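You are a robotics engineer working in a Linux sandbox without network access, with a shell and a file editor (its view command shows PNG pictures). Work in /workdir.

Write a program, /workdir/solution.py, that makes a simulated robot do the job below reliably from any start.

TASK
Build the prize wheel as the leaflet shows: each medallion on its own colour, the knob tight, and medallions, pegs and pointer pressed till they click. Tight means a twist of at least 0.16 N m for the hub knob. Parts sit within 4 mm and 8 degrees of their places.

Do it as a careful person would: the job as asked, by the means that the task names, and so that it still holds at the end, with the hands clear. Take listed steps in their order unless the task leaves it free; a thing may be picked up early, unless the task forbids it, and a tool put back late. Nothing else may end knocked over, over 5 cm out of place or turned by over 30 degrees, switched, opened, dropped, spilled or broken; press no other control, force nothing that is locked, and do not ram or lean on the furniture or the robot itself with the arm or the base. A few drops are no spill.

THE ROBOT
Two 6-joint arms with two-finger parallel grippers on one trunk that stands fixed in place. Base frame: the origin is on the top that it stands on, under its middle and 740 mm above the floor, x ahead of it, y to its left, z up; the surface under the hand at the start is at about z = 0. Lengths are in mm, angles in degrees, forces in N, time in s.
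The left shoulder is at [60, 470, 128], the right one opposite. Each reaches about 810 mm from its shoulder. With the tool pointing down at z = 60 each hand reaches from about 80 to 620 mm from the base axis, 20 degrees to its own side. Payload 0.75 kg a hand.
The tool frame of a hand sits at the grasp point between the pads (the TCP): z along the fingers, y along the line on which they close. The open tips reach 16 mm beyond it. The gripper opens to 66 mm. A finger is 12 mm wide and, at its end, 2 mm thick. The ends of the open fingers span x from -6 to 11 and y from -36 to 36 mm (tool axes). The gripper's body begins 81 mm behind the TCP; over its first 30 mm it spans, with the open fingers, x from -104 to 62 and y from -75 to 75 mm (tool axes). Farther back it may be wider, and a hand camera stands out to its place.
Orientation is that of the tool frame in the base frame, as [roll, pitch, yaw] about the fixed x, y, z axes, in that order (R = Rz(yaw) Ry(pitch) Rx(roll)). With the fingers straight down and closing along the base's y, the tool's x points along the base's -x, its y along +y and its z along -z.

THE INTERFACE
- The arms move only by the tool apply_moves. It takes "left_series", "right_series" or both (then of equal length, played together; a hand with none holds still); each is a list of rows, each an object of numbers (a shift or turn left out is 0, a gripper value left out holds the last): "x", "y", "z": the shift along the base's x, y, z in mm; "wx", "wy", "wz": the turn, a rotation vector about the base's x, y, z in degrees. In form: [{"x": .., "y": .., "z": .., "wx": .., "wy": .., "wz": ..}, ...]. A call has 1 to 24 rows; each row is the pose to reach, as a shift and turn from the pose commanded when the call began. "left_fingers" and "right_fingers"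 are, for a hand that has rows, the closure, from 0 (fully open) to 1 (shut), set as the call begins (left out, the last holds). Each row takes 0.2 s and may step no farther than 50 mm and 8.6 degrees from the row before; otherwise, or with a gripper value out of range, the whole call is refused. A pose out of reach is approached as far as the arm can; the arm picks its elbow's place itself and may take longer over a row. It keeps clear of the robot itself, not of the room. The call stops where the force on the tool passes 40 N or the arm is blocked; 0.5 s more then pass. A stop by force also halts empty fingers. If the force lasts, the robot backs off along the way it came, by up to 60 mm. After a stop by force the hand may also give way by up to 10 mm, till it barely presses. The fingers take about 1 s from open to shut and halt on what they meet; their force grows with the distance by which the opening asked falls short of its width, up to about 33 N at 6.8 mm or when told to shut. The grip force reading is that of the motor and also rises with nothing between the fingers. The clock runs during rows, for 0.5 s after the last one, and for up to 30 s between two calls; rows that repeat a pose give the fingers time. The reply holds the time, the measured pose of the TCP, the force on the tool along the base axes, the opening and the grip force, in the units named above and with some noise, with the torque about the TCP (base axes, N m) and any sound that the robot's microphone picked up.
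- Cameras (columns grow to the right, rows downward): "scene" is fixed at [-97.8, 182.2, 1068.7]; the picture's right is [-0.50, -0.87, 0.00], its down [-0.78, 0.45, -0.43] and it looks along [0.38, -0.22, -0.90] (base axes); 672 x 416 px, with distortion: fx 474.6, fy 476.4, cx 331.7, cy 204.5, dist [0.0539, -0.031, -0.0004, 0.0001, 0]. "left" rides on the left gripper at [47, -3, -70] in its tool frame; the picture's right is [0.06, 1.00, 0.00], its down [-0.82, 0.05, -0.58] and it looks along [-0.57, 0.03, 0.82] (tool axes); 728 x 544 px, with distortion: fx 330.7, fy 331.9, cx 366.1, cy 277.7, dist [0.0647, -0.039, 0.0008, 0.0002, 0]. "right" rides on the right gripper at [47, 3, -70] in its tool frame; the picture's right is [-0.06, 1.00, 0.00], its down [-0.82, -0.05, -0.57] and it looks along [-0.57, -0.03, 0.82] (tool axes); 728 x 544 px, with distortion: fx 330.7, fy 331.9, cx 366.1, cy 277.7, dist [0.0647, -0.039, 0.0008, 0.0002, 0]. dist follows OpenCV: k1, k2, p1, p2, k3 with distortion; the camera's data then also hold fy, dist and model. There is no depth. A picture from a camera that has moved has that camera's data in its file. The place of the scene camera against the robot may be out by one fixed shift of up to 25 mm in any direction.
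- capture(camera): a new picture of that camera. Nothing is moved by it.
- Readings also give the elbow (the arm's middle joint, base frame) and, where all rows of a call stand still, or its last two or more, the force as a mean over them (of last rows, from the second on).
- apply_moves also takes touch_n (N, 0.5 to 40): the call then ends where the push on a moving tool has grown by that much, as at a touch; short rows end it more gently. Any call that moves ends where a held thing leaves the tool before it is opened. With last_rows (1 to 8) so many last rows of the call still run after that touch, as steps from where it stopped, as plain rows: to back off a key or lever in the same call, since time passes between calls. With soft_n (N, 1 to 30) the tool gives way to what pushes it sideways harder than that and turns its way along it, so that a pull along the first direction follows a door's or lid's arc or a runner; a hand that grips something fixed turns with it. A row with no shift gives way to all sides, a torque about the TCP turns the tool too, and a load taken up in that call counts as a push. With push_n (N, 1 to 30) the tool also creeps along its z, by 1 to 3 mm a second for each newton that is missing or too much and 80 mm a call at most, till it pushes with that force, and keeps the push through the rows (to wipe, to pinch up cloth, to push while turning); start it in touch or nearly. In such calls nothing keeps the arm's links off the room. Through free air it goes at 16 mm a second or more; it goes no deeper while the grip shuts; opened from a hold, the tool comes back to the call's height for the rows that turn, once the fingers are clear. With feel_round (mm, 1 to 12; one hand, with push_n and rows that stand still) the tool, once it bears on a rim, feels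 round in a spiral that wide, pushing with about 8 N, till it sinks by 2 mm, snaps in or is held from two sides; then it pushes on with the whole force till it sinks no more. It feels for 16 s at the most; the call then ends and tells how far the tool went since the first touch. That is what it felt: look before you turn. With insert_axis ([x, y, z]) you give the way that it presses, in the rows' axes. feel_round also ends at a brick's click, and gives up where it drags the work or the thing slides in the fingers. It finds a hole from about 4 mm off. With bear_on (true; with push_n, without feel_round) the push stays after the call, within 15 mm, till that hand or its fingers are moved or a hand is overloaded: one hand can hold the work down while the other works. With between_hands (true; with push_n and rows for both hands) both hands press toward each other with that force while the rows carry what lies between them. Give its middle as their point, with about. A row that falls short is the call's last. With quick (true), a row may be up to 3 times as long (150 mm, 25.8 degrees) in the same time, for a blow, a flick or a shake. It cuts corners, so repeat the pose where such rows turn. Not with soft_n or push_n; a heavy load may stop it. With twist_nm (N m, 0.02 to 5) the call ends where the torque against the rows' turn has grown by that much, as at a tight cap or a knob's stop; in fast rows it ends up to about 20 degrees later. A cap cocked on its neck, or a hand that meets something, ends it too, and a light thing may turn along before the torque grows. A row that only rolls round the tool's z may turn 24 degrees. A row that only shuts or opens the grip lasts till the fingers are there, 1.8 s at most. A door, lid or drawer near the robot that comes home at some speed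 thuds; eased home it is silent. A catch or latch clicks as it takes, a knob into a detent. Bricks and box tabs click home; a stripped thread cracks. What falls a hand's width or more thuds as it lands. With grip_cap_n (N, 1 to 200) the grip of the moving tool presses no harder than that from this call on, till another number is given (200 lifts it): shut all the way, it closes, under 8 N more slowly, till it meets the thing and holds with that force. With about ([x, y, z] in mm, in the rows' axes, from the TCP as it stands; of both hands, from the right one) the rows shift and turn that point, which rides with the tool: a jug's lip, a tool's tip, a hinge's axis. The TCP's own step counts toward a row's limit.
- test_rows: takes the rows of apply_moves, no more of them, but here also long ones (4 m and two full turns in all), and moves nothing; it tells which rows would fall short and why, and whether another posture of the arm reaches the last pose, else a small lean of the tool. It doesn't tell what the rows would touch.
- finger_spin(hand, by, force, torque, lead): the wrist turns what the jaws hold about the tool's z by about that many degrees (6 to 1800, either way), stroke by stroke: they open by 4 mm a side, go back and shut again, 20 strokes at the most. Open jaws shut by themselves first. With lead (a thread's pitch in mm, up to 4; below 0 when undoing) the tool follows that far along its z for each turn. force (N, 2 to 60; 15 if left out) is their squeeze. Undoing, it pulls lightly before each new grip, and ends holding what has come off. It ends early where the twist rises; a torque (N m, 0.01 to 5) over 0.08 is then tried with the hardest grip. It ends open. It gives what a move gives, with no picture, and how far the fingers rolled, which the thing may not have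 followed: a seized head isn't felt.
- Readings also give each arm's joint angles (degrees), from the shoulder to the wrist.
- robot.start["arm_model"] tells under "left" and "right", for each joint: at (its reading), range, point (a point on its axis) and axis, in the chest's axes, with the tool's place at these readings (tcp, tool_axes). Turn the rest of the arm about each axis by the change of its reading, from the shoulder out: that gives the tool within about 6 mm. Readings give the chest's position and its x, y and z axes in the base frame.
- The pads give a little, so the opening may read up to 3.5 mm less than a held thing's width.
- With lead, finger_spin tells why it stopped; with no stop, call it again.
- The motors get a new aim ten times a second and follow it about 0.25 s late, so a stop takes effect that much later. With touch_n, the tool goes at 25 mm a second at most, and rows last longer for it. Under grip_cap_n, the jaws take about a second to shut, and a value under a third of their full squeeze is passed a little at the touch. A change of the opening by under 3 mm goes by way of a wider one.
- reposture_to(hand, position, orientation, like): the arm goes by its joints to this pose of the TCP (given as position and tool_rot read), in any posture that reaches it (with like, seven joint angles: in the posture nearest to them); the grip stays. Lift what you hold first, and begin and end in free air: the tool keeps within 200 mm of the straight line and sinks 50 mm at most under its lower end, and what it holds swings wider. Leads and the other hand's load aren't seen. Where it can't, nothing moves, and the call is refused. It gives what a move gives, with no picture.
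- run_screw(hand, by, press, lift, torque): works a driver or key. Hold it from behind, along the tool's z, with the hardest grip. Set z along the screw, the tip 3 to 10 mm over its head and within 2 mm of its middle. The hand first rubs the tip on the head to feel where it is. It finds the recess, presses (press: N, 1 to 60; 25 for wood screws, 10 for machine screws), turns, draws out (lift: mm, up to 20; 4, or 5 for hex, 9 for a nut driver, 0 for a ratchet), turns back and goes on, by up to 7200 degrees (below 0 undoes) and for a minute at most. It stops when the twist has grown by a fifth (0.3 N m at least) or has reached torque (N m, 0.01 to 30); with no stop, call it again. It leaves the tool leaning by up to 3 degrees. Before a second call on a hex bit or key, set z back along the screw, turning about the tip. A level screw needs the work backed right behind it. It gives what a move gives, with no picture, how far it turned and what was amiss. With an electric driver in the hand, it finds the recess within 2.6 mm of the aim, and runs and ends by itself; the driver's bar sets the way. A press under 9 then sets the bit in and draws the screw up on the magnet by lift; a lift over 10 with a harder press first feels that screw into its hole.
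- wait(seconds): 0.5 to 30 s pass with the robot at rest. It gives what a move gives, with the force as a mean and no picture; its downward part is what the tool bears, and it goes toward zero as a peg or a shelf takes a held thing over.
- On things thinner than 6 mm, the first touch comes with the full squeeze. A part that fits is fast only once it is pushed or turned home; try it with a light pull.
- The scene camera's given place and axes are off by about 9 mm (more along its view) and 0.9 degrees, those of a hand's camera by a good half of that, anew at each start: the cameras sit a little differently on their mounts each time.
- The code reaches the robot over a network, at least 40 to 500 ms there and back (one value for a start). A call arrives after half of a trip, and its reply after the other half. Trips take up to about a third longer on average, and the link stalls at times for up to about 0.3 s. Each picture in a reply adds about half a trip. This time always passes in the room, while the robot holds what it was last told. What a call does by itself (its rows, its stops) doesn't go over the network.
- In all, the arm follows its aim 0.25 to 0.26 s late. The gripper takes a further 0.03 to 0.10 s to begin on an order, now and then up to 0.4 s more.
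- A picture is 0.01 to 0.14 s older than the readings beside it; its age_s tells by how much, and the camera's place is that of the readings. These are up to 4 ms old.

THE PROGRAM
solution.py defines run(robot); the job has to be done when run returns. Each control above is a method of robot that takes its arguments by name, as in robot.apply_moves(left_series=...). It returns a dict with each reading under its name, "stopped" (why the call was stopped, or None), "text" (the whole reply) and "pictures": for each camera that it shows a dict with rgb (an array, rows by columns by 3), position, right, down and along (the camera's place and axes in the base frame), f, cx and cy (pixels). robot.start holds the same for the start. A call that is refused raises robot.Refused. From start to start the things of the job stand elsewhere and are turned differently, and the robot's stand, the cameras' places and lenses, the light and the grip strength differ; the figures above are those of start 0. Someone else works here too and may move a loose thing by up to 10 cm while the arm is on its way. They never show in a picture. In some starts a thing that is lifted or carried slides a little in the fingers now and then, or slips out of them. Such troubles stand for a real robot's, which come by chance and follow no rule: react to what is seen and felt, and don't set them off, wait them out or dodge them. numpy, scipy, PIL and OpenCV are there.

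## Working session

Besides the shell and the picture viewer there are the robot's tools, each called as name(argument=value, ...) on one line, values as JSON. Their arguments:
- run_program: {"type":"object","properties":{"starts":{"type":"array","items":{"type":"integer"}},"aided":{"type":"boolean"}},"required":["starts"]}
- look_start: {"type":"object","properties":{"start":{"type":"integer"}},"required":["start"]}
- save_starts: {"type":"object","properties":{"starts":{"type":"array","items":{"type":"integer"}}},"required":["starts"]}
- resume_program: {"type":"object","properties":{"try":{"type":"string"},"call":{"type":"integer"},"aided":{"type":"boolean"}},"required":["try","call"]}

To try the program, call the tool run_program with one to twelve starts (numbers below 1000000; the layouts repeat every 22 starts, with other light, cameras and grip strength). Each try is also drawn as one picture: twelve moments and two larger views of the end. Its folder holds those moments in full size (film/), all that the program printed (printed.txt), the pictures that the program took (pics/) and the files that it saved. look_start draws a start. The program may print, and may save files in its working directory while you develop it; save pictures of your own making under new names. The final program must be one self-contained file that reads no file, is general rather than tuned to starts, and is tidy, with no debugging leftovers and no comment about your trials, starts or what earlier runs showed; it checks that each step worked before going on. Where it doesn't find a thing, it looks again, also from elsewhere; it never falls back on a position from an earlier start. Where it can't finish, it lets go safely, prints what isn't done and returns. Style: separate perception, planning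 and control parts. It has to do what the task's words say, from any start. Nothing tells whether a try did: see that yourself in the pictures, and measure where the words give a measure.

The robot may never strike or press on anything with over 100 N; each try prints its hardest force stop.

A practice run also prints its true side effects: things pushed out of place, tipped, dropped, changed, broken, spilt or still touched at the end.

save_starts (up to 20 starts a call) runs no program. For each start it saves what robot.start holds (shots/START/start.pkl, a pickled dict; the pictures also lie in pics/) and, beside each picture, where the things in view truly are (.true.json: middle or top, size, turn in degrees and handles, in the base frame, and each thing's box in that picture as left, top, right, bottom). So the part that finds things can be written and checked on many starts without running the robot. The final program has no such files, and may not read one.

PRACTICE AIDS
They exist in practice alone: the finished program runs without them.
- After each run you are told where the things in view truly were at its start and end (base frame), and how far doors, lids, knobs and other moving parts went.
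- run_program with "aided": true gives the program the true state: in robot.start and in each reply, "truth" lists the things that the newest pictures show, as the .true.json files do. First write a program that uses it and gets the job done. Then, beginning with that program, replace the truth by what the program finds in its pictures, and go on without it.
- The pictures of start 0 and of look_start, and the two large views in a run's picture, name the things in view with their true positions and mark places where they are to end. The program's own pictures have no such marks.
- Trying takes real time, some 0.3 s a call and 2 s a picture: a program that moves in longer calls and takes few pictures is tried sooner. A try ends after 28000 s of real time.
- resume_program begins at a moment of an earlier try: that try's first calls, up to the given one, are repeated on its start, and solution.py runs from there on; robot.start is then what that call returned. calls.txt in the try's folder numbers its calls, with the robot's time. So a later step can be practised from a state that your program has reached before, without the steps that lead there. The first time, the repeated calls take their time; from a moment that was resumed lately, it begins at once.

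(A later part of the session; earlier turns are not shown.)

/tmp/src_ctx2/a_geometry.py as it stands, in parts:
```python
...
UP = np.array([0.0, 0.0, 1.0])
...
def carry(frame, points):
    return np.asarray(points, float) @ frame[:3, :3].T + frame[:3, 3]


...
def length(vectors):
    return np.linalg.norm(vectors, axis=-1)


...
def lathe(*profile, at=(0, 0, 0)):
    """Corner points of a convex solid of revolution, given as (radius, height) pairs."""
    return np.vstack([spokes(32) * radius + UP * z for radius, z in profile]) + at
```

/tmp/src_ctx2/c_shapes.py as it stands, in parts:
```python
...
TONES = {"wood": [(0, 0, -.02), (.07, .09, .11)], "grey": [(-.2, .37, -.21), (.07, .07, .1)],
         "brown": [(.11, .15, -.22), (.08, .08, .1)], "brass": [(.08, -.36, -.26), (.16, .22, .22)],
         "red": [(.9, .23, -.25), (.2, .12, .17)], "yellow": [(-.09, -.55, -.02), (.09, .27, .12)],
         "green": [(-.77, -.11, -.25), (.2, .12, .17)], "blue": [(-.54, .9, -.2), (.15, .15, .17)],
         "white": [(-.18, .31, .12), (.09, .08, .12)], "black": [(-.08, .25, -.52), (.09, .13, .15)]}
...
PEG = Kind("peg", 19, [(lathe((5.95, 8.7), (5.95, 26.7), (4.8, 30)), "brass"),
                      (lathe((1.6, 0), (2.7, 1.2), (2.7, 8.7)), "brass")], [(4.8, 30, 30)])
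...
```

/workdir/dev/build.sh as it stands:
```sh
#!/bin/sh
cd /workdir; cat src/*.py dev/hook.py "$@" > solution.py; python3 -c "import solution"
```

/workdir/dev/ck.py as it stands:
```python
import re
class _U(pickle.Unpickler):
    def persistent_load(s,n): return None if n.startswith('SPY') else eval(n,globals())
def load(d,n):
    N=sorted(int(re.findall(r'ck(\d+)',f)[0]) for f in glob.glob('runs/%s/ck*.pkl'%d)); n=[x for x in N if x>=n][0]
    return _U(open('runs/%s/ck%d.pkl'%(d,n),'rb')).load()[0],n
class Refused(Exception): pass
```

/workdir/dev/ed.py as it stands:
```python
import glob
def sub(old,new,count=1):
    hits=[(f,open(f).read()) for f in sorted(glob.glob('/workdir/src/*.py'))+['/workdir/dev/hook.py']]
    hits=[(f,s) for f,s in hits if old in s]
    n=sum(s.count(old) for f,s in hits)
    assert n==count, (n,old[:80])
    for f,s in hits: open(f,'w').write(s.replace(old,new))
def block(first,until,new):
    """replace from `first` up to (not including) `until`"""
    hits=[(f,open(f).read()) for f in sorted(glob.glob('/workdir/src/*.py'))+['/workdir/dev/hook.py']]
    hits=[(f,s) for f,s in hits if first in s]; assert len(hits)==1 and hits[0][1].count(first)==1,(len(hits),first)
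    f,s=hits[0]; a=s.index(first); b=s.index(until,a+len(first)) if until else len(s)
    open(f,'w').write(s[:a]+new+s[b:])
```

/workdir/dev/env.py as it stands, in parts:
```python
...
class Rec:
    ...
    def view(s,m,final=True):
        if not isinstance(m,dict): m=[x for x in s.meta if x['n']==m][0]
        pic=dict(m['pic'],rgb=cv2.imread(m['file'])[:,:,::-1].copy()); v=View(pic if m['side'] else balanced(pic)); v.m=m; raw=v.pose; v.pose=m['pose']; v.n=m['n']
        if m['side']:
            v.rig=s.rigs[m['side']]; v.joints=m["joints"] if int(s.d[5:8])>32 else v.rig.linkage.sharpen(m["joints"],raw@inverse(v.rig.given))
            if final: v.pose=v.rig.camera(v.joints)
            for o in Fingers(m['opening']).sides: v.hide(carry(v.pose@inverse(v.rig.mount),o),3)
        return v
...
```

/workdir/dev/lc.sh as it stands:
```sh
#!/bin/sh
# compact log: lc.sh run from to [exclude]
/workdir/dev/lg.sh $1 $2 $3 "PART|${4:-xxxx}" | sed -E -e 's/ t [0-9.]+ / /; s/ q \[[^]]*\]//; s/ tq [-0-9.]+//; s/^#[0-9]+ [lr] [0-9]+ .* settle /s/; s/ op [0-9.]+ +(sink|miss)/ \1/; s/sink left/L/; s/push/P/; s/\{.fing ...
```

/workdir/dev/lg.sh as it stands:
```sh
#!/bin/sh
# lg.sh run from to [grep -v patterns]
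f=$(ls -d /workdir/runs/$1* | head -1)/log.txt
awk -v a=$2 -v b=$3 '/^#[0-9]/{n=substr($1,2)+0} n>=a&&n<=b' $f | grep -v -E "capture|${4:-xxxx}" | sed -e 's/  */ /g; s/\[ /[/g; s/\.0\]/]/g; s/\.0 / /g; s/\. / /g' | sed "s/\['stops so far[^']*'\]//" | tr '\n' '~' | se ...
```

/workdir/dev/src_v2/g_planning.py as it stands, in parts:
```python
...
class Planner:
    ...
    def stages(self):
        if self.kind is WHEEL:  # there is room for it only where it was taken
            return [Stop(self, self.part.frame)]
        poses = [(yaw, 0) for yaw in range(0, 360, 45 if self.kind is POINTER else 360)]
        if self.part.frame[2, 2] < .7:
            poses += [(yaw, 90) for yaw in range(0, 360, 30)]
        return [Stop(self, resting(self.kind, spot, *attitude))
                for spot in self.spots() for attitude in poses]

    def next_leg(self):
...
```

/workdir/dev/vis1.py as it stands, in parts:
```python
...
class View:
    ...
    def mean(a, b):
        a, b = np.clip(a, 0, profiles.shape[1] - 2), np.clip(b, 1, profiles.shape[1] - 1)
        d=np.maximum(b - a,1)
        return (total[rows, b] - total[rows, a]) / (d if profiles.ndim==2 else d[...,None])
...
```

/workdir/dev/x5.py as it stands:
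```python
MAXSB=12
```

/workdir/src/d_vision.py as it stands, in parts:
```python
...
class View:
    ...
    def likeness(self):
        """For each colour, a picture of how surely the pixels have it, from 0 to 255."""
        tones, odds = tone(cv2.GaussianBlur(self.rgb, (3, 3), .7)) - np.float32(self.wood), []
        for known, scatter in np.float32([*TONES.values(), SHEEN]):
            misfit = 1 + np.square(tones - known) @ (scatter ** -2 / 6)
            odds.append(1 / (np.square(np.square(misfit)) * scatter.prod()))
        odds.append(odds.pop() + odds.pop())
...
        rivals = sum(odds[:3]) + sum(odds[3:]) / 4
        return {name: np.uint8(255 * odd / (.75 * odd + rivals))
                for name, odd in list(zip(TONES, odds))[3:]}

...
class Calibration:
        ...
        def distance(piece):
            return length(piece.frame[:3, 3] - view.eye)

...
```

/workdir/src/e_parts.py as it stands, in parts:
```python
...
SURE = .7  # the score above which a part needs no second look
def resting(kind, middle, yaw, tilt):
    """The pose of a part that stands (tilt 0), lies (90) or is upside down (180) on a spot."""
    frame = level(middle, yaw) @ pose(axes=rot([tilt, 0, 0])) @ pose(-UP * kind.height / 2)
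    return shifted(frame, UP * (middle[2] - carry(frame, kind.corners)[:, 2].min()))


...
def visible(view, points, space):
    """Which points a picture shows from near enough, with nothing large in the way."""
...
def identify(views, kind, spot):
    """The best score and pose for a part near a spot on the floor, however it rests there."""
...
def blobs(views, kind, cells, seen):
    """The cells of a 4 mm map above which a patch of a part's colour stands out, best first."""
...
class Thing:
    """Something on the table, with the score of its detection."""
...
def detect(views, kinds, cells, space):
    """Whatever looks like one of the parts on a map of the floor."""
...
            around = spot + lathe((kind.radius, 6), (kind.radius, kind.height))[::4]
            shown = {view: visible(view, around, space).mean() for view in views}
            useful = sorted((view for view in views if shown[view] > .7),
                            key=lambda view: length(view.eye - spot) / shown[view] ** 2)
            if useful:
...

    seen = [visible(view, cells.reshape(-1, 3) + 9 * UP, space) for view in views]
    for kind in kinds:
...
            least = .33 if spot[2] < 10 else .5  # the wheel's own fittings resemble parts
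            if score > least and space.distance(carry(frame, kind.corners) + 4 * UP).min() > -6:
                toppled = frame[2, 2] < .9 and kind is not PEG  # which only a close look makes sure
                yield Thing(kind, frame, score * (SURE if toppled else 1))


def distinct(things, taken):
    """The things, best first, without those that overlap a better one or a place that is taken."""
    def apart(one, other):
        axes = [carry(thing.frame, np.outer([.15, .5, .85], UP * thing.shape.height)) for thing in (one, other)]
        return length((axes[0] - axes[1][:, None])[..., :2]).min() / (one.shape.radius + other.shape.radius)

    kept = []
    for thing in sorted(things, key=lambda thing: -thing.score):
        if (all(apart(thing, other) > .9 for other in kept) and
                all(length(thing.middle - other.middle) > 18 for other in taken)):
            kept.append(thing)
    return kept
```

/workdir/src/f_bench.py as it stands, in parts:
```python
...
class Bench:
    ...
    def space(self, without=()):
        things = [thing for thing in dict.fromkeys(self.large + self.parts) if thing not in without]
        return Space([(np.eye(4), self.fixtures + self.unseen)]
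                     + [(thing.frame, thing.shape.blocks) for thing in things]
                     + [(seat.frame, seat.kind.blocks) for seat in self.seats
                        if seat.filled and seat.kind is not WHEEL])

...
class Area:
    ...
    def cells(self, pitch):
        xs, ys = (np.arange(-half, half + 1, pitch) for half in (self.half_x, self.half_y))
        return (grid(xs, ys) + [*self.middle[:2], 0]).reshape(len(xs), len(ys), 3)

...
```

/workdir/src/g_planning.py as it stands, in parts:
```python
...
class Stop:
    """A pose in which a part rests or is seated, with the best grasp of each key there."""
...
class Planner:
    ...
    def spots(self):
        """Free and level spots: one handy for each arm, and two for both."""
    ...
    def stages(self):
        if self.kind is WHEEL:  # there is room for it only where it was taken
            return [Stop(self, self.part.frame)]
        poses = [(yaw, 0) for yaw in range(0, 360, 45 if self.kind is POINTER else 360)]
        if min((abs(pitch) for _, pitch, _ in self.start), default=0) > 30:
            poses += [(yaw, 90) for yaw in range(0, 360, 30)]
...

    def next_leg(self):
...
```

```bash
cd /workdir; cat > /tmp/e3.py <<'E'
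exec(open('/workdir/dev/ed.py').read())
sub('''        odds.append(odds.pop() + odds.pop())
''','''        odds.append(odds.pop() + odds.pop())
        paleness = np.clip((tones[..., 1] - .19) / .08, 0, 1)  # overexposed wood is nearly white too
        odds[list(TONES).index("white")] *= np.where(self.rgb[..., 1] > 249, paleness ** 3, 1)
''')
block('''    seen = [visible(view, cells.reshape(-1, 3) + 9 * UP, space) for view in views]
''','''def distinct(''','''    def sightings(kind):
        for spot in blobs(views, kind, cells, seen)[:50]:
            around = spot + lathe((kind.radius, 6), (kind.radius, kind.height))[::4]
            shown = {view: visible(view, around, space).mean() for view in views}
            useful = sorted((view for view in views if shown[view] > .7),
                            key=lambda view: length(view.eye - spot) / shown[view] ** 2)
            if useful:
                yield spot, *identify(useful[:5], kind, spot)

    seen = [visible(view, cells.reshape(-1, 3) + 9 * UP, space) for view in views]
    for kind in kinds:
        for spot, score, frame in itertools.islice(sightings(kind), 30 if kind is PEG else 14):
            least = .33 if spot[2] < 10 else .5  # the wheel's own fittings resemble parts
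            if score > least and space.distance(carry(frame, kind.corners) + 4 * UP).min() > -6:
                toppled = frame[2, 2] < .9 and kind is not PEG  # which only a close look makes sure
                yield Thing(kind, frame, score * (SURE if toppled else 1))


''')
sub('''        return [Stop(self, resting(self.kind, spot, *attitude))
                for spot in self.spots() for attitude in poses]
''','''        frames = [resting(self.kind, spot, *attitude) for spot in self.spots() for attitude in poses]
        return [Stop(self, frame) for frame in frames
                if self.space.distance(carry(frame, self.kind.corners) + 2 * UP, 5).min() > 7]
''')
E
python3 /tmp/e3.py; timeout 570 python3 dev/surv2.py > /tmp/s_new.txt 2>&1; paste -d'\n' /tmp/s_old.txt /tmp/s_new.txt | cut -c1-190
```

```text
053_start103 28s nylon 0.87, white 0.93 | FP ['peg 0.86', 'pointe 0.78', 'red me 0.47', 'black  0.33', 'knob 0.24']
053_start103 39s nylon 0.87, white 0.93 | FP ['peg 0.86', 'pointe 0.78', 'red me 0.47', 'black  0.33', 'knob 0.24']
053_start108 27s nylon 0.83, white 0.92 | FP ['peg 0.89', 'pointe 0.56', 'red me 0.41']
053_start108 33s nylon 0.83, white 0.92 | FP ['peg 0.89', 'pointe 0.56', 'red me 0.41']
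053_start120 33s nylon 0.91, white 0.72 | FP ['pointe 0.88', 'peg 0.86', 'red me 0.35']
053_start120 34s nylon 0.91, white 0.72 | FP ['pointe 0.88', 'peg 0.86', 'red me 0.35']
053_start131 34s nylon 0.87, white 0.87 | FP ['pointe 0.83', 'black  0.24']
053_start131 34s nylon 0.87, white 0.87 | FP ['pointe 0.83', 'black  0.24']
053_start142 25s nylon 0.88, white 0.68 | FP ['pointe 0.87', 'peg 0.86']
053_start142 38s nylon 0.88, white 0.68 | FP ['pointe 0.87', 'peg 0.86']
053_start153 22s nylon 0.81, white 0.88 | FP ['peg 0.92', 'pointe 0.86', 'black  0.25', 'black  0.23']
053_start153 36s nylon 0.81, white 0.88 | FP ['peg 0.92', 'pointe 0.86', 'black  0.25', 'black  0.23']
053_start2 21s nylon 0.91, white 0.90, black 0.69 | FP ['peg 0.90', 'pointe 0.82', 'spacer 0.40', 'knob 0.27']
053_start2 34s nylon 0.91, white 0.90, black 0.69 | FP ['peg 0.90', 'pointe 0.82', 'spacer 0.40', 'knob 0.27']
053_start37 25s nylon 0.90, white 0.91 | FP ['peg 0.85', 'pointe 0.82', 'red me 0.41']
053_start37 41s nylon 0.90, white 0.91 | FP ['peg 0.85', 'pointe 0.82', 'red me 0.41']
053_start559 22s nylon 0.90, white 0.85, hub 0.00, brass 0.49 | FP ['peg 0.81', 'pointe 0.81', 'peg 0.51', 'red me 0.47', 'knob 0.25']
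053_start559 29s nylon 0.90, white 0.85, hub 0.51, brass 0.49 | FP ['peg 0.81', 'pointe 0.81', 'red me 0.47', 'knob 0.25']
053_start6 24s nylon 0.84, long 0.69, white 0.88 | FP ['pointe 0.80', 'peg 0.76', 'red me 0.29', 'knob 0.25']
053_start6 30s nylon 0.84, long 0.69, white 0.88 | FP ['pointe 0.80', 'peg 0.76', 'red me 0.29', 'knob 0.25']
054_start220 25s nylon 0.88, white 0.84, hub 0.68 | FP ['pointe 0.95', 'peg 0.93', 'red me 0.41']
054_start220 34s nylon 0.88, white 0.84, hub 0.68 | FP ['pointe 0.95', 'peg 0.93', 'red me 0.41']
054_start221 29s nylon 0.87, white 0.80 | FP ['pointe 0.83', 'peg 0.76', 'knob 0.24']
054_start221 40s nylon 0.87, white 0.80 | FP ['pointe 0.83', 'peg 0.76', 'knob 0.24']
054_start223 28s nylon 0.92, white 0.78, black 0.48 | FP ['peg 0.90', 'pointe 0.85', 'red me 0.37', 'knob 0.25']
054_start223 35s nylon 0.92, white 0.78, black 0.48 | FP ['peg 0.90', 'pointe 0.85', 'red me 0.37', 'knob 0.25']
054_start224 28s nylon 0.89, white 0.94 | FP ['peg 0.94', 'pointe 0.64', 'red me 0.29', 'knob 0.25']
054_start224 43s nylon 0.89, white 0.94 | FP ['peg 0.94', 'pointe 0.64', 'red me 0.29', 'knob 0.25']
054_start225 26s nylon 0.87, white 0.91 | FP ['pointe 0.82', 'peg 0.79', 'red me 0.35']
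054_start225 33s nylon 0.87, white 0.91 | FP ['pointe 0.82', 'peg 0.79', 'red me 0.35']
054_start227 27s nylon 0.83, white 0.85 | FP ['peg 0.46', 'knob 0.25']
054_start227 33s nylon 0.83, white 0.85 | FP ['peg 0.46', 'knob 0.25']
054_start228 21s nylon 0.89, white 0.91 | FP ['pointe 0.93', 'peg 0.81']
054_start228 29s nylon 0.89, white 0.91 | FP ['pointe 0.93', 'peg 0.81']
054_start231 25s nylon 0.87, white 0.81 | FP ['pointe 0.83', 'peg 0.77', 'red me 0.37']
054_start231 38s nylon 0.87, white 0.81 | FP ['pointe 0.83', 'peg 0.78', 'red me 0.37']
054_start232 25s nylon 0.89, white 0.85 | FP ['pointe 0.79', 'peg 0.77', 'red me 0.39']
054_start232 35s nylon 0.89, white 0.85 | FP ['pointe 0.79', 'peg 0.77', 'red me 0.39']
054_start241 25s nylon 0.80, white 0.89 | FP ['peg 0.89', 'pointe 0.84', 'red me 0.35']
054_start241 33s nylon 0.80, white 0.89 | FP ['peg 0.89', 'pointe 0.84', 'red me 0.35']
055_start131 28s nylon 0.78, white 0.91 | FP ['pointe 0.81', 'peg 0.37', 'black  0.23']
055_start131 31s nylon 0.78, white 0.91 | FP ['pointe 0.81', 'peg 0.37', 'black  0.23']
055_start233 32s nylon 0.65, white 0.76 | FP ['peg 0.89', 'pointe 0.86']
055_start233 32s nylon 0.70, white 0.76 | FP ['peg 0.89', 'pointe 0.86']
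055_start234 28s nylon 0.86, white 0.68 | FP ['peg 0.91', 'pointe 0.84', 'knob 0.25']
055_start234 29s nylon 0.86, white 0.67 | FP ['peg 0.91', 'pointe 0.84', 'knob 0.25']
055_start236 30s nylon 0.94, white 0.90, brass 0.00 | FP ['pointe 0.96', 'peg 0.87', 'red me 0.44', 'knob 0.29']
055_start236 46s nylon 0.94, white 0.90, brass 0.00 | FP ['pointe 0.96', 'peg 0.87', 'red me 0.44', 'knob 0.29']
055_start237 27s nylon 0.81, white 0.81 | FP ['pointe 0.95', 'peg 0.83', 'red me 0.34']
055_start237 43s nylon 0.81, white 0.81 | FP ['pointe 0.95', 'peg 0.83', 'red me 0.34']
056_start131 36s nylon 0.87, white 0.87 | FP ['pointe 0.81', 'black  0.29', 'black  0.25']
056_start131 42s nylon 0.87, white 0.87 | FP ['pointe 0.81', 'black  0.29', 'black  0.25']
056_start233 35s nylon 0.00, white 0.81 | FP ['pointe 0.94', 'peg 0.90']
056_start233 44s nylon 0.67, white 0.81 | FP ['pointe 0.94', 'peg 0.90']
```

```bash
cd /workdir; dev/build.sh dev/x5.py; df -h /workdir | tail -1
```

```text
/dev/vda        252G   11G   71G  14% /
```

run_program(starts=[673,674,676,677,678,679,661,665,666,670], aided=true)

```text
start 673: the program ran to its end; ended at 1584 s after 814 calls; force stops 0; side effects: none; picture: runs/057_start673/film.png
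truly, at the start (base frame, mm): wheel base middle [258.0, 90.0, 45.0], turned -90.0 degrees; nylon bearing middle [31.0, -233.0, 6.0], turned 132.0 degrees; prize wheel middle [255.0, 389.0, 20.0], turned -80.0 degrees; long spacer middle [397.0, 150.0, 29.0], turned -8.0 degrees; red medallion middle [234.0, -431.0, 11.0], turned -96.0 degrees; yellow medallion middle [353.0, -129.0, 15.0], turned 178.0 degrees; green medallion middle [417.0, -389.0, 11.0], turned 164.0 degrees; blue medallion middle [409.0, -4.0, 11.0], turned -113.0 degrees; white medallion middle [201.0, -325.0, 15.0], turned -127.0 degrees; hub knob middle [297.0, -307.0, 13.0], turned 9.0 degrees; black medallion middle [399.0, 65.0, 11.0], turned 83.0 degrees; brass peg middle [125.0, -183.0, 15.0], turned 86.0 degrees; brass peg middle [178.0, -80.0, 19.0], turned -179.0 degrees; brass peg middle [88.0, -60.0, 15.0], turned -56.0 degrees; brass peg middle [289.0, -221.0, 19.0], turned -59.0 degrees; brass peg middle [416.0, -430.0, 15.0], turned -73.0 degrees
truly, at the end (base frame, mm): wheel base middle [258.0, 90.0, 45.0], turned -90.0 degrees; prize wheel middle [259.0, 110.0, 50.0], turned -90.0 degrees; long spacer middle [258.0, -12.0, 51.0], turned -37.0 degrees; red medallion middle [259.0, 55.0, 53.0], turned -51.0 degrees; yellow medallion middle [306.0, 82.0, 53.0], turned -134.0 degrees; green medallion middle [306.0, 137.0, 53.0], turned -30.0 degrees; blue medallion middle [258.0, 165.0, 53.0], turned -80.0 degrees; white medallion middle [211.0, 137.0, 53.0], turned 84.0 degrees; hub knob middle [258.0, 110.0, 76.0], turned -28.0 degrees; black medallion middle [211.0, 82.0, 53.0], turned 115.0 degrees; brass peg middle [340.0, 110.0, 58.0], turned -121.0 degrees; brass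 peg middle [299.0, 181.0, 58.0], turned -44.0 degrees; brass peg middle [217.0, 181.0, 58.0], turned -172.0 degrees; brass peg middle [300.0, 39.0, 58.0], turned 124.0 degrees; brass peg middle [218.0, 39.0, 58.0], turned -75.0 degrees; brass peg middle [177.0, 109.0, 58.0], turned 177.0 degrees
the knob is twisted tight with 0.30 N m
setback: the yellow medallion is not where it was seen
   at 364
the pointer is 0.2 degrees off its place
[]
DONE
calls 814 real 2285 robot 2019 cpu 141 mem 306

start 674: the program ran to its end; ended at 1440 s after 763 calls; force stops 0; side effects: none; picture: runs/057_start674/film.png
truly, at the start (base frame, mm): wheel base middle [358.0, 40.0, 45.0], turned -90.0 degrees; nylon bearing middle [517.0, -359.0, 6.0], turned -107.0 degrees; prize wheel middle [354.0, 347.0, 20.0], turned -89.0 degrees; long spacer middle [425.0, -473.0, 29.0], turned 89.0 degrees; red medallion middle [386.0, -180.0, 15.0], turned -145.0 degrees; yellow medallion middle [204.0, -152.0, 11.0], turned -138.0 degrees; green medallion middle [390.0, -243.0, 15.0], turned -157.0 degrees; blue medallion middle [511.0, -266.0, 11.0], turned -100.0 degrees; white medallion middle [149.0, -351.0, 11.0], turned 7.0 degrees; hub knob middle [507.0, -490.0, 9.0], turned -72.0 degrees; black medallion middle [307.0, -311.0, 15.0], turned 66.0 degrees; brass peg middle [241.0, -270.0, 15.0], turned -37.0 degrees; brass peg middle [294.0, -459.0, 15.0], turned -177.0 degrees; brass peg middle [208.0, -100.0, 15.0], turned 36.0 degrees; brass peg middle [201.0, -259.0, 15.0], turned -32.0 degrees; brass peg middle [432.0, -107.0, 15.0], turned -38.0 degrees
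truly, at the end (base frame, mm): wheel base middle [358.0, 40.0, 45.0], turned -90.0 degrees; prize wheel middle [358.0, 59.0, 50.0], turned -89.0 degrees; long spacer middle [358.0, -62.0, 51.0], turned 149.0 degrees; red medallion middle [359.0, 4.0, 53.0], turned -99.0 degrees; yellow medallion middle [406.0, 33.0, 53.0], turned -123.0 degrees; green medallion middle [406.0, 88.0, 53.0], turned 24.0 degrees; blue medallion middle [358.0, 114.0, 53.0], turned 83.0 degrees; white medallion middle [310.0, 86.0, 53.0], turned -158.0 degrees; hub knob middle [358.0, 60.0, 76.0], turned -65.0 degrees; black medallion middle [311.0, 31.0, 53.0], turned 52.0 degrees; brass peg middle [400.0, -11.0, 58.0], turned -10.0 degrees; brass peg middle [398.0, 131.0, 58.0], turned -13.0 degrees; brass peg middle [318.0, -12.0, 58.0], turned -8.0 degrees; brass peg middle [317.0, 130.0, 58.0], turned -31.0 degrees; brass peg middle [277.0, 58.0, 58.0], turned -95.0 degrees; brass peg middle [439.0, 61.0, 59.0], turned -142.0 degrees
the knob is twisted tight with 0.29 N m
the pointer is 0.3 degrees off its place
[]
DONE
calls 763 real 2113 robot 1863 cpu 132 mem 314

start 676: the program ran to its end; ended at 1791 s after 873 calls; force stops 0; side effects: none; picture: runs/057_start676/film.png
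truly, at the start (base frame, mm): wheel base middle [308.0, 88.0, 45.0], turned -89.0 degrees; nylon bearing middle [209.0, -393.0, 6.0], turned 113.0 degrees; prize wheel middle [308.0, 388.0, 20.0], turned -84.0 degrees; long spacer middle [137.0, -254.0, 29.0], turned -46.0 degrees; red medallion middle [114.0, -304.0, 11.0], turned -3.0 degrees; yellow medallion middle [271.0, -105.0, 15.0], turned -27.0 degrees; green medallion middle [77.0, -215.0, 11.0], turned 175.0 degrees; blue medallion middle [142.0, -103.0, 11.0], turned 90.0 degrees; white medallion middle [465.0, -146.0, 11.0], turned 52.0 degrees; hub knob middle [324.0, -208.0, 13.0], turned 171.0 degrees; black medallion middle [463.0, -248.0, 11.0], turned -41.0 degrees; brass peg middle [171.0, -107.0, 6.0], turned 89.0 degrees; brass peg middle [272.0, -429.0, 15.0], turned -76.0 degrees; brass peg middle [356.0, -259.0, 19.0], turned 126.0 degrees; brass peg middle [439.0, -36.0, 15.0], turned 36.0 degrees; brass peg middle [441.0, -309.0, 15.0], turned 116.0 degrees
truly, at the end (base frame, mm): wheel base middle [308.0, 88.0, 45.0], turned -89.0 degrees; prize wheel middle [309.0, 108.0, 50.0], turned -87.0 degrees; long spacer middle [309.0, -14.0, 51.0], turned -60.0 degrees; red medallion middle [311.0, 53.0, 53.0], turned 60.0 degrees; yellow medallion middle [358.0, 83.0, 53.0], turned -176.0 degrees; green medallion middle [355.0, 137.0, 53.0], turned -14.0 degrees; blue medallion middle [306.0, 163.0, 53.0], turned -118.0 degrees; white medallion middle [260.0, 133.0, 53.0], turned -82.0 degrees; hub knob middle [308.0, 108.0, 76.0], turned 116.0 degrees; black medallion middle [262.0, 78.0, 53.0], turned -39.0 degrees; brass peg middle [390.0, 112.0, 58.0], turned 24.0 degrees; brass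 peg middle [346.0, 180.0, 58.0], turned 152.0 degrees; brass peg middle [353.0, 39.0, 58.0], turned 126.0 degrees; brass peg middle [272.0, 35.0, 59.0], turned 52.0 degrees; brass peg middle [265.0, 177.0, 58.0], turned 148.0 degrees; brass peg middle [227.0, 104.0, 58.0], turned 116.0 degrees
setback: the wheel is not in the hand
   at 183
setback: stopped in row 1 (left hand): the held thing left the tool; the commanded pose is now the measured one
   at 184
the knob is twisted tight with 0.39 N m
the pointer is 0.2 degrees off its place
[]
DONE
calls 873 real 2613 robot 2351 cpu 149 mem 324

start 677: the program ran to its end; ended at 1441 s after 771 calls; force stops 0; side effects: none; picture: runs/057_start677/film.png
truly, at the start (base frame, mm): wheel base middle [358.0, 40.0, 45.0], turned -90.0 degrees; nylon bearing middle [506.0, -298.0, 6.0], turned -10.0 degrees; prize wheel middle [394.0, 309.0, 20.0], turned -75.0 degrees; long spacer middle [502.0, -417.0, 29.0], turned 66.0 degrees; red medallion middle [307.0, -271.0, 15.0], turned 38.0 degrees; yellow medallion middle [187.0, -270.0, 11.0], turned -111.0 degrees; green medallion middle [516.0, -138.0, 11.0], turned -52.0 degrees; blue medallion middle [266.0, -219.0, 15.0], turned -113.0 degrees; white medallion middle [179.0, -93.0, 11.0], turned 10.0 degrees; hub knob middle [380.0, -494.0, 9.0], turned 133.0 degrees; black medallion middle [339.0, -347.0, 15.0], turned 50.0 degrees; brass peg middle [445.0, -106.0, 15.0], turned 100.0 degrees; brass peg middle [202.0, -152.0, 15.0], turned 63.0 degrees; brass peg middle [208.0, -428.0, 15.0], turned -8.0 degrees; brass peg middle [300.0, -353.0, 19.0], turned -68.0 degrees; brass peg middle [515.0, -55.0, 15.0], turned 62.0 degrees
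truly, at the end (base frame, mm): wheel base middle [358.0, 40.0, 45.0], turned -90.0 degrees; prize wheel middle [358.0, 60.0, 50.0], turned -89.0 degrees; long spacer middle [358.0, -62.0, 51.0], turned 127.0 degrees; red medallion middle [359.0, 5.0, 53.0], turned 84.0 degrees; yellow medallion middle [406.0, 33.0, 53.0], turned 25.0 degrees; green medallion middle [406.0, 88.0, 53.0], turned 128.0 degrees; blue medallion middle [358.0, 115.0, 53.0], turned 114.0 degrees; white medallion middle [310.0, 87.0, 53.0], turned 38.0 degrees; hub knob middle [358.0, 60.0, 76.0], turned 138.0 degrees; black medallion middle [311.0, 32.0, 53.0], turned 96.0 degrees; brass peg middle [400.0, -10.0, 58.0], turned 101.0 degrees; brass peg middle [440.0, 61.0, 58.0], turned 90.0 degrees; brass peg middle [398.0, 131.0, 58.0], turned 56.0 degrees; brass peg middle [276.0, 59.0, 58.0], turned 23.0 degrees; brass peg middle [319.0, -11.0, 58.0], turned 110.0 degrees; brass peg middle [317.0, 129.0, 59.0], turned 35.0 degrees
the knob is twisted tight with 0.36 N m
the pointer is 0.1 degrees off its place
[]
DONE
calls 771 real 2111 robot 1841 cpu 133 mem 311

start 678: the program ran to its end; ended at 1941 s after 990 calls; force stops 0; side effects: none; picture: runs/057_start678/film.png
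truly, at the start (base frame, mm): wheel base middle [308.0, 90.0, 45.0], turned -90.0 degrees; nylon bearing middle [301.0, -273.0, 10.0], turned 53.0 degrees; prize wheel middle [331.0, 365.0, 20.0], turned -66.0 degrees; long spacer middle [173.0, -139.0, 29.0], turned -33.0 degrees; red medallion middle [352.0, -406.0, 11.0], turned 117.0 degrees; yellow medallion middle [128.0, -178.0, 11.0], turned 172.0 degrees; green medallion middle [465.0, -142.0, 11.0], turned 152.0 degrees; blue medallion middle [165.0, -30.0, 11.0], turned -9.0 degrees; white medallion middle [381.0, -275.0, 15.0], turned 83.0 degrees; hub knob middle [480.0, -245.0, 9.0], turned 128.0 degrees; black medallion middle [171.0, -258.0, 11.0], turned -67.0 degrees; brass peg middle [328.0, -88.0, 10.0], turned 0.0 degrees; brass peg middle [380.0, -211.0, 19.0], turned 111.0 degrees; brass peg middle [259.0, -50.0, 8.0], turned 118.0 degrees; brass peg middle [441.0, -1.0, 15.0], turned 82.0 degrees; brass peg middle [257.0, -338.0, 19.0], turned 30.0 degrees
truly, at the end (base frame, mm): wheel base middle [308.0, 90.0, 45.0], turned -90.0 degrees; prize wheel middle [308.0, 109.0, 50.0], turned -91.0 degrees; long spacer middle [308.0, -12.0, 51.0], turned -48.0 degrees; red medallion middle [307.0, 54.0, 53.0], turned -170.0 degrees; yellow medallion middle [355.0, 81.0, 53.0], turned -35.0 degrees; green medallion middle [356.0, 136.0, 53.0], turned -45.0 degrees; blue medallion middle [309.0, 164.0, 53.0], turned 18.0 degrees; white medallion middle [261.0, 138.0, 53.0], turned 22.0 degrees; hub knob middle [308.0, 110.0, 76.0], turned 101.0 degrees; black medallion middle [260.0, 83.0, 53.0], turned -148.0 degrees; brass peg middle [351.0, 179.0, 58.0], turned 140.0 degrees; brass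 peg middle [226.0, 111.0, 58.0], turned 157.0 degrees; brass peg middle [269.0, 182.0, 58.0], turned -42.0 degrees; brass peg middle [266.0, 40.0, 58.0], turned 138.0 degrees; brass peg middle [390.0, 108.0, 58.0], turned 178.0 degrees; brass peg middle [347.0, 38.0, 58.0], turned -48.0 degrees
the knob is twisted tight with 0.34 N m
setback: the peg has swivelled in the hand
   at 844
the pointer is 0.2 degrees off its place
[]
DONE
calls 990 real 2684 robot 2343 cpu 201 mem 341

start 679: the program ran to its end; ended at 1731 s after 892 calls; force stops 0; side effects: none; picture: runs/057_start679/film.png
truly, at the start (base frame, mm): wheel base middle [371.0, 99.0, 45.0], turned -90.0 degrees; nylon bearing middle [290.0, -387.0, 6.0], turned -116.0 degrees; prize wheel middle [365.0, 381.0, 20.0], turned -55.0 degrees; long spacer middle [179.0, -158.0, 29.0], turned 100.0 degrees; red medallion middle [347.0, -166.0, 15.0], turned 107.0 degrees; yellow medallion middle [161.0, -299.0, 11.0], turned -146.0 degrees; green medallion middle [450.0, -195.0, 15.0], turned -91.0 degrees; blue medallion middle [333.0, -88.0, 15.0], turned -47.0 degrees; white medallion middle [445.0, -147.0, 15.0], turned 132.0 degrees; hub knob middle [382.0, -429.0, 9.0], turned 161.0 degrees; black medallion middle [233.0, -235.0, 11.0], turned 132.0 degrees; brass peg middle [220.0, 5.0, 15.0], turned -105.0 degrees; brass peg middle [129.0, -228.0, 15.0], turned -122.0 degrees; brass peg middle [180.0, -202.0, 15.0], turned 129.0 degrees; brass peg middle [441.0, -392.0, 15.0], turned -103.0 degrees; brass peg middle [511.0, -180.0, 15.0], turned 137.0 degrees
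truly, at the end (base frame, mm): wheel base middle [371.0, 100.0, 45.0], turned -90.0 degrees; prize wheel middle [371.0, 120.0, 50.0], turned -89.0 degrees; long spacer middle [371.0, -2.0, 51.0], turned 83.0 degrees; red medallion middle [372.0, 65.0, 53.0], turned 122.0 degrees; yellow medallion middle [420.0, 93.0, 53.0], turned -24.0 degrees; green medallion middle [418.0, 148.0, 53.0], turned 89.0 degrees; blue medallion middle [370.0, 175.0, 53.0], turned -16.0 degrees; white medallion middle [323.0, 146.0, 53.0], turned 57.0 degrees; hub knob middle [371.0, 120.0, 76.0], turned -113.0 degrees; black medallion middle [324.0, 91.0, 53.0], turned 100.0 degrees; brass peg middle [329.0, 190.0, 58.0], turned 76.0 degrees; brass peg middle [332.0, 48.0, 58.0], turned -60.0 degrees; brass peg middle [411.0, 192.0, 58.0], turned -80.0 degrees; brass peg middle [290.0, 118.0, 58.0], turned -118.0 degrees; brass peg middle [453.0, 121.0, 58.0], turned -24.0 degrees; brass peg middle [414.0, 50.0, 59.0], turned -76.0 degrees
the knob is twisted tight with 0.31 N m
setback: the right hand does not get to its place
   at 570
the pointer is 0.3 degrees off its place
[]
DONE
calls 892 real 2519 robot 2272 cpu 149 mem 318

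start 661: the program ran to its end; ended at 1600 s after 869 calls; force stops 0; side effects: none; picture: runs/057_start661/film.png
truly, at the start (base frame, mm): wheel base middle [308.0, 90.0, 45.0], turned -90.0 degrees; nylon bearing middle [103.0, -151.0, 6.0], turned -12.0 degrees; prize wheel middle [309.0, 386.0, 20.0], turned -88.0 degrees; long spacer middle [324.0, -435.0, 29.0], turned -50.0 degrees; red medallion middle [380.0, -335.0, 15.0], turned 51.0 degrees; yellow medallion middle [245.0, -124.0, 15.0], turned -147.0 degrees; green medallion middle [474.0, -148.0, 11.0], turned -18.0 degrees; blue medallion middle [330.0, -295.0, 15.0], turned 13.0 degrees; white medallion middle [464.0, 2.0, 11.0], turned 39.0 degrees; hub knob middle [467.0, -315.0, 9.0], turned -123.0 degrees; black medallion middle [457.0, -256.0, 11.0], turned -13.0 degrees; brass peg middle [240.0, -222.0, 19.0], turned 144.0 degrees; brass peg middle [454.0, -41.0, 15.0], turned 8.0 degrees; brass peg middle [135.0, -32.0, 15.0], turned 103.0 degrees; brass peg middle [255.0, -319.0, 10.0], turned 104.0 degrees; brass peg middle [215.0, -307.0, 10.0], turned -123.0 degrees
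truly, at the end (base frame, mm): wheel base middle [308.0, 90.0, 45.0], turned -90.0 degrees; prize wheel middle [309.0, 110.0, 50.0], turned -87.0 degrees; long spacer middle [308.0, -12.0, 51.0], turned -2.0 degrees; red medallion middle [312.0, 55.0, 53.0], turned -5.0 degrees; yellow medallion middle [358.0, 85.0, 53.0], turned -100.0 degrees; green medallion middle [354.0, 140.0, 53.0], turned 150.0 degrees; blue medallion middle [305.0, 165.0, 53.0], turned -177.0 degrees; white medallion middle [259.0, 134.0, 53.0], turned 86.0 degrees; hub knob middle [308.0, 110.0, 76.0], turned -143.0 degrees; black medallion middle [263.0, 79.0, 53.0], turned -10.0 degrees; brass peg middle [354.0, 41.0, 58.0], turned 131.0 degrees; brass peg middle [227.0, 105.0, 58.0], turned -2.0 degrees; brass peg middle [272.0, 37.0, 58.0], turned 46.0 degrees; brass peg middle [390.0, 114.0, 58.0], turned -50.0 degrees; brass peg middle [263.0, 178.0, 58.0], turned 131.0 degrees; brass peg middle [345.0, 182.0, 59.0], turned -118.0 degrees
setback: the bearing is not where it was seen
   at 167
the knob is twisted tight with 0.49 N m
the pointer is 2.9 degrees off its place
[]
DONE
calls 869 real 2458 robot 2118 cpu 184 mem 338

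start 665: the program ran to its end; ended at 2072 s after 951 calls; force stops 0; side effects: none; picture: runs/057_start665/film.png
truly, at the start (base frame, mm): wheel base middle [308.0, 90.0, 45.0], turned -90.0 degrees; nylon bearing middle [328.0, -412.0, 6.0], turned 49.0 degrees; prize wheel middle [324.0, 401.0, 20.0], turned -67.0 degrees; long spacer middle [274.0, -215.0, 33.0], turned -10.0 degrees; red medallion middle [276.0, -120.0, 15.0], turned 20.0 degrees; yellow medallion middle [482.0, -236.0, 11.0], turned 26.0 degrees; green medallion middle [134.0, -96.0, 11.0], turned -98.0 degrees; blue medallion middle [171.0, -349.0, 11.0], turned -51.0 degrees; white medallion middle [289.0, -169.0, 15.0], turned 162.0 degrees; hub knob middle [391.0, -130.0, 13.0], turned -30.0 degrees; black medallion middle [471.0, -143.0, 11.0], turned -140.0 degrees; brass peg middle [136.0, -221.0, 15.0], turned 109.0 degrees; brass peg middle [216.0, -210.0, 10.0], turned 149.0 degrees; brass peg middle [311.0, -253.0, 19.0], turned 61.0 degrees; brass peg middle [283.0, -295.0, 19.0], turned 86.0 degrees; brass peg middle [141.0, -290.0, 15.0], turned -33.0 degrees
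truly, at the end (base frame, mm): wheel base middle [308.0, 90.0, 45.0], turned -90.0 degrees; prize wheel middle [309.0, 110.0, 50.0], turned -89.0 degrees; long spacer middle [308.0, -12.0, 51.0], turned 6.0 degrees; red medallion middle [310.0, 55.0, 53.0], turned 38.0 degrees; yellow medallion middle [357.0, 83.0, 53.0], turned 147.0 degrees; green medallion middle [356.0, 138.0, 53.0], turned 53.0 degrees; blue medallion middle [307.0, 165.0, 53.0], turned 39.0 degrees; white medallion middle [260.0, 136.0, 53.0], turned 74.0 degrees; hub knob middle [308.0, 110.0, 76.0], turned -72.0 degrees; black medallion middle [262.0, 81.0, 53.0], turned 146.0 degrees; brass peg middle [348.0, 182.0, 58.0], turned -56.0 degrees; brass peg middle [351.0, 39.0, 58.0], turned -149.0 degrees; brass peg middle [266.0, 179.0, 58.0], turned -75.0 degrees; brass peg middle [390.0, 111.0, 58.0], turned -31.0 degrees; brass peg middle [227.0, 108.0, 58.0], turned -92.0 degrees; brass peg middle [270.0, 38.0, 58.0], turned -76.0 degrees
the knob is twisted tight with 0.36 N m
setback: the peg lies otherwise than it seemed to
   at 702
setback: the peg lies otherwise than it seemed to
   at 709
setback: the peg lies otherwise than it seemed to
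   at 717
the pointer is 0.1 degrees off its place
[]
DONE
calls 951 real 2951 robot 2596 cpu 204 mem 341

start 666: the program ran to its end; ended at 1801 s after 989 calls; force stops 0; side effects: none; picture: runs/057_start666/film.png
truly, at the start (base frame, mm): wheel base middle [368.0, 43.0, 45.0], turned -87.0 degrees; nylon bearing middle [363.0, -352.0, 10.0], turned -90.0 degrees; prize wheel middle [353.0, 342.0, 20.0], turned -99.0 degrees; long spacer middle [397.0, -228.0, 33.0], turned -127.0 degrees; red medallion middle [432.0, -463.0, 11.0], turned -12.0 degrees; yellow medallion middle [430.0, -179.0, 15.0], turned 14.0 degrees; green medallion middle [497.0, -196.0, 11.0], turned 29.0 degrees; blue medallion middle [516.0, -374.0, 11.0], turned 68.0 degrees; white medallion middle [142.0, -230.0, 11.0], turned -21.0 degrees; hub knob middle [237.0, -467.0, 9.0], turned -124.0 degrees; black medallion middle [140.0, -140.0, 11.0], turned -151.0 degrees; brass peg middle [280.0, -303.0, 19.0], turned -9.0 degrees; brass peg middle [273.0, -354.0, 19.0], turned -84.0 degrees; brass peg middle [272.0, -266.0, 10.0], turned -89.0 degrees; brass peg middle [431.0, -282.0, 19.0], turned 73.0 degrees; brass peg middle [521.0, -259.0, 15.0], turned 156.0 degrees
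truly, at the end (base frame, mm): wheel base middle [368.0, 43.0, 45.0], turned -87.0 degrees; prize wheel middle [367.0, 63.0, 50.0], turned -89.0 degrees; long spacer middle [374.0, -58.0, 51.0], turned -109.0 degrees; red medallion middle [367.0, 8.0, 53.0], turned 78.0 degrees; yellow medallion middle [415.0, 36.0, 53.0], turned 75.0 degrees; green medallion middle [414.0, 91.0, 53.0], turned -135.0 degrees; blue medallion middle [366.0, 118.0, 53.0], turned -68.0 degrees; white medallion middle [319.0, 90.0, 53.0], turned 160.0 degrees; hub knob middle [367.0, 63.0, 76.0], turned -36.0 degrees; black medallion middle [319.0, 35.0, 53.0], turned 89.0 degrees; brass peg middle [285.0, 62.0, 58.0], turned 41.0 degrees; brass peg middle [449.0, 64.0, 58.0], turned -39.0 degrees; brass peg middle [407.0, 134.0, 58.0], turned -44.0 degrees; brass peg middle [409.0, -7.0, 58.0], turned 131.0 degrees; brass peg middle [327.0, -8.0, 58.0], turned -144.0 degrees; brass peg middle [326.0, 133.0, 59.0], turned -29.0 degrees
the knob is twisted tight with 0.30 N m
setback: the black medallion does not go in
   at 479
setback: the seat of the black medallion has moved
   at 484
the pointer is 0.3 degrees off its place
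[]
DONE
calls 989 real 2572 robot 2258 cpu 171 mem 311

start 670: the program ran to its end; ended at 1621 s after 849 calls; force stops 0; side effects: none; picture: runs/057_start670/film.png
truly, at the start (base frame, mm): wheel base middle [358.0, 40.0, 45.0], turned -90.0 degrees; nylon bearing middle [533.0, -263.0, 6.0], turned 130.0 degrees; prize wheel middle [376.0, 340.0, 20.0], turned -59.0 degrees; long spacer middle [341.0, -301.0, 33.0], turned -177.0 degrees; red medallion middle [191.0, -375.0, 11.0], turned 89.0 degrees; yellow medallion middle [198.0, -217.0, 11.0], turned 89.0 degrees; green medallion middle [358.0, -473.0, 11.0], turned 57.0 degrees; blue medallion middle [385.0, -231.0, 15.0], turned 75.0 degrees; white medallion middle [207.0, -83.0, 11.0], turned -76.0 degrees; hub knob middle [327.0, -386.0, 13.0], turned 164.0 degrees; black medallion middle [502.0, -120.0, 11.0], turned -93.0 degrees; brass peg middle [222.0, -291.0, 6.0], turned 90.0 degrees; brass peg middle [504.0, -15.0, 15.0], turned -125.0 degrees; brass peg middle [303.0, -284.0, 19.0], turned 100.0 degrees; brass peg middle [504.0, -405.0, 15.0], turned 84.0 degrees; brass peg middle [226.0, -452.0, 15.0], turned 49.0 degrees
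truly, at the end (base frame, mm): wheel base middle [358.0, 40.0, 45.0], turned -90.0 degrees; prize wheel middle [358.0, 60.0, 50.0], turned -91.0 degrees; long spacer middle [358.0, -63.0, 51.0], turned -147.0 degrees; red medallion middle [357.0, 5.0, 53.0], turned -78.0 degrees; yellow medallion middle [405.0, 32.0, 54.0], turned 111.0 degrees; green medallion middle [406.0, 87.0, 53.0], turned -95.0 degrees; blue medallion middle [359.0, 115.0, 53.0], turned -46.0 degrees; white medallion middle [311.0, 88.0, 53.0], turned -62.0 degrees; hub knob middle [358.0, 60.0, 76.0], turned 154.0 degrees; black medallion middle [310.0, 33.0, 53.0], turned -80.0 degrees; brass peg middle [276.0, 61.0, 58.0], turned -20.0 degrees; brass peg middle [439.0, 59.0, 58.0], turned 41.0 degrees; brass peg middle [398.0, -12.0, 58.0], turned -81.0 degrees; brass peg middle [318.0, 131.0, 58.0], turned -96.0 degrees; brass peg middle [317.0, -10.0, 58.0], turned 108.0 degrees; brass peg middle [400.0, 130.0, 58.0], turned 133.0 degrees
setback: the knob is not where it was seen
   at 266
the knob is twisted tight with 0.41 N m
the pointer is 0.4 degrees off its place
[]
DONE
calls 849 real 2333 robot 2041 cpu 167 mem 340
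```

```bash
cd /workdir; echo 676; dev/lc.sh 057_start676 170 205 | cut -c1-200; echo 665; dev/lc.sh 057_start665 690 745 | grep -E "LEG|EXAM|SETB|ADOPT|CLOSER" | cut -c1-200
```

```text
676
#170 r 2 go
#172 l 17 go s[-0.1 -0.7 -1.4] sight Plate doubt 5.1 m 81 sh 0.71 [0.6 1.2 -1.4 0 0.1 -0.2] guide bearing 0.73 [0.1 1 0.4] guide axle 0.54 [-0.1 -0.6 0]
#175 l 9 go s[-0.5 0.1 -1.1] sight Wheel doubt 9.3 m 190 sh 0.55 [0.4 -0.7 -0.5 0 0.3 -0.1]
#178 l 5 go s[0.3 0 0]
 CLOSER 0.45 [0 -0.3 -0.2 -0 -0 -0] ERR [-1.8 1.5 -0.8] tilt 0/0
#181 l 1 F1.0} [309.7 384 32.5] f [-2.6 -0.4 0.3] op 33.7 
#182 l 2 [309.6 383.9 32.5] f [-0.9 -0.1 0.3] op 33.7 
#183 l 4 go
SETBACK #183 the wheel is not in the hand 
#184 l 1 [309.7 382.8 78.7] f [3.7 -1.9 -0.1] op 0 ['stopped in row 1 (left hand): the held thing left the tool; the commanded pose is now the measured one']
SETBACK #184 stopped in row 1 (left hand): the held thing left the tool; the commanded pose is now the measured one 
#185 l 1 [309.7 382.8 78.7] f [2.9 -1.2 1.1] op 0 
#186 l 4 F0.15} [309.2 382.8 78.7] f [0.6 -0.5 0.3] op 56.1 
#187 l 1 [309.2 382.8 78.7] f [1.6 -0.2 0.4] op 56.1 
#188 l 5 go
#189 l 6 go sight Plate doubt 3.5 m 154 sh 0.75 [-0.1 -0.3 -0.2 0 0 0] sight Plate doubt 75.3 m 154 sh 0.75 [-0.1 -0.3 -0.2 0 0 0] sight Plate doubt 3.5 m 174 sh 0.85 [-0.1 0.8 0.1 -0 0 0] sight Plate
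 inspect [305 391 4.] 4
#191 l 7 go s[0.4 0.8 -0.9]
#194 l 15 go s[-1.2 -1 0.7]
#197 l 6 go s[0 0.9 -1.6]
#200 l 24 F0.0} [313.4 406.9 188.9] f [-1.3 -1.5 -1.9] op 65.9 
#201 l 2 go s[-0 0 1.1] sight Wheel doubt 120.5 m 184 sh 0.40 [-1.6 0.2 1.8 -0 3.5 0.3] sight Wheel doubt 120.5 m 210 sh 0.46 [-1.3 0.8 -1.2 -0.1 0.3 0.3] sight Wheel doubt 120.5 m 207 sh 0.46 [-1.6 -
LEG #203 wheel [303.6 392.1 18.8] up 1 cost 0.6 ('left', 10, 0) op 56 56 seat [304.3 109.2 34] turn 0
#204 l 17 go
665
LEG #697 peg [401.6 -43.4 6] up 0 cost 5.5 ('right', 80, 0) op 34 34 stage 0 [95 -15 5.9] turn 0
 EXAM 0.79 0.74 [-1.8 -34.7 -0.9 -1.2 -3.1 176] ERR [0.8 1.9 -0.4] tilt 87/90
SETBACK #702 the peg lies otherwise than it seemed to 
LEG #704 peg [400.8 -48.1 5.6] up 0 cost 8.6 ('right', 110, 0) op 34 19 stage 0 [455 -285 5.9] turn 0
 EXAM 0.80 0.66 [3.3 35 -2.8 -1.8 13.4 177.7] ERR [1.5 7.2 -0.9] tilt 79/90
SETBACK #709 the peg lies otherwise than it seemed to 
LEG #711 peg [401.5 -42.8 5.1] up 0.2 cost 8.8 ('right', -30, 0) op 19 34 seat [359.6 47.2 43] turn 0
 EXAM 0.62 0.58 [2.1 9.3 -1.5 -6.8 -1.7 -2.8] ERR [2.8 17 -0.8] tilt 72/90
SETBACK #717 the peg lies otherwise than it seemed to 
 ADOPT peg 0.69 [401.8 -47.6 8.4] [0.1 1 -0.2] ERR [1.8 2.4 2.4] tilt 102/90
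LEG #735 peg [401.8 -47.6 8.4] up -0.2 cost 10.3 ('right', 110, 0) op 19 19 stage 0 [462.5 -313 5.9] turn 0
 EXAM 0.80 0.74 [-0.1 -1.4 -0.5 0.6 0.6 2.1] ERR [1.2 1.1 2] tilt 102/90
 CLOSER 0.66 [0.5 0 -0.6 0.8 -0.8 -0] ERR [1.7 1.2 1.6] tilt 101/90 L 5.5 P -3.6
```

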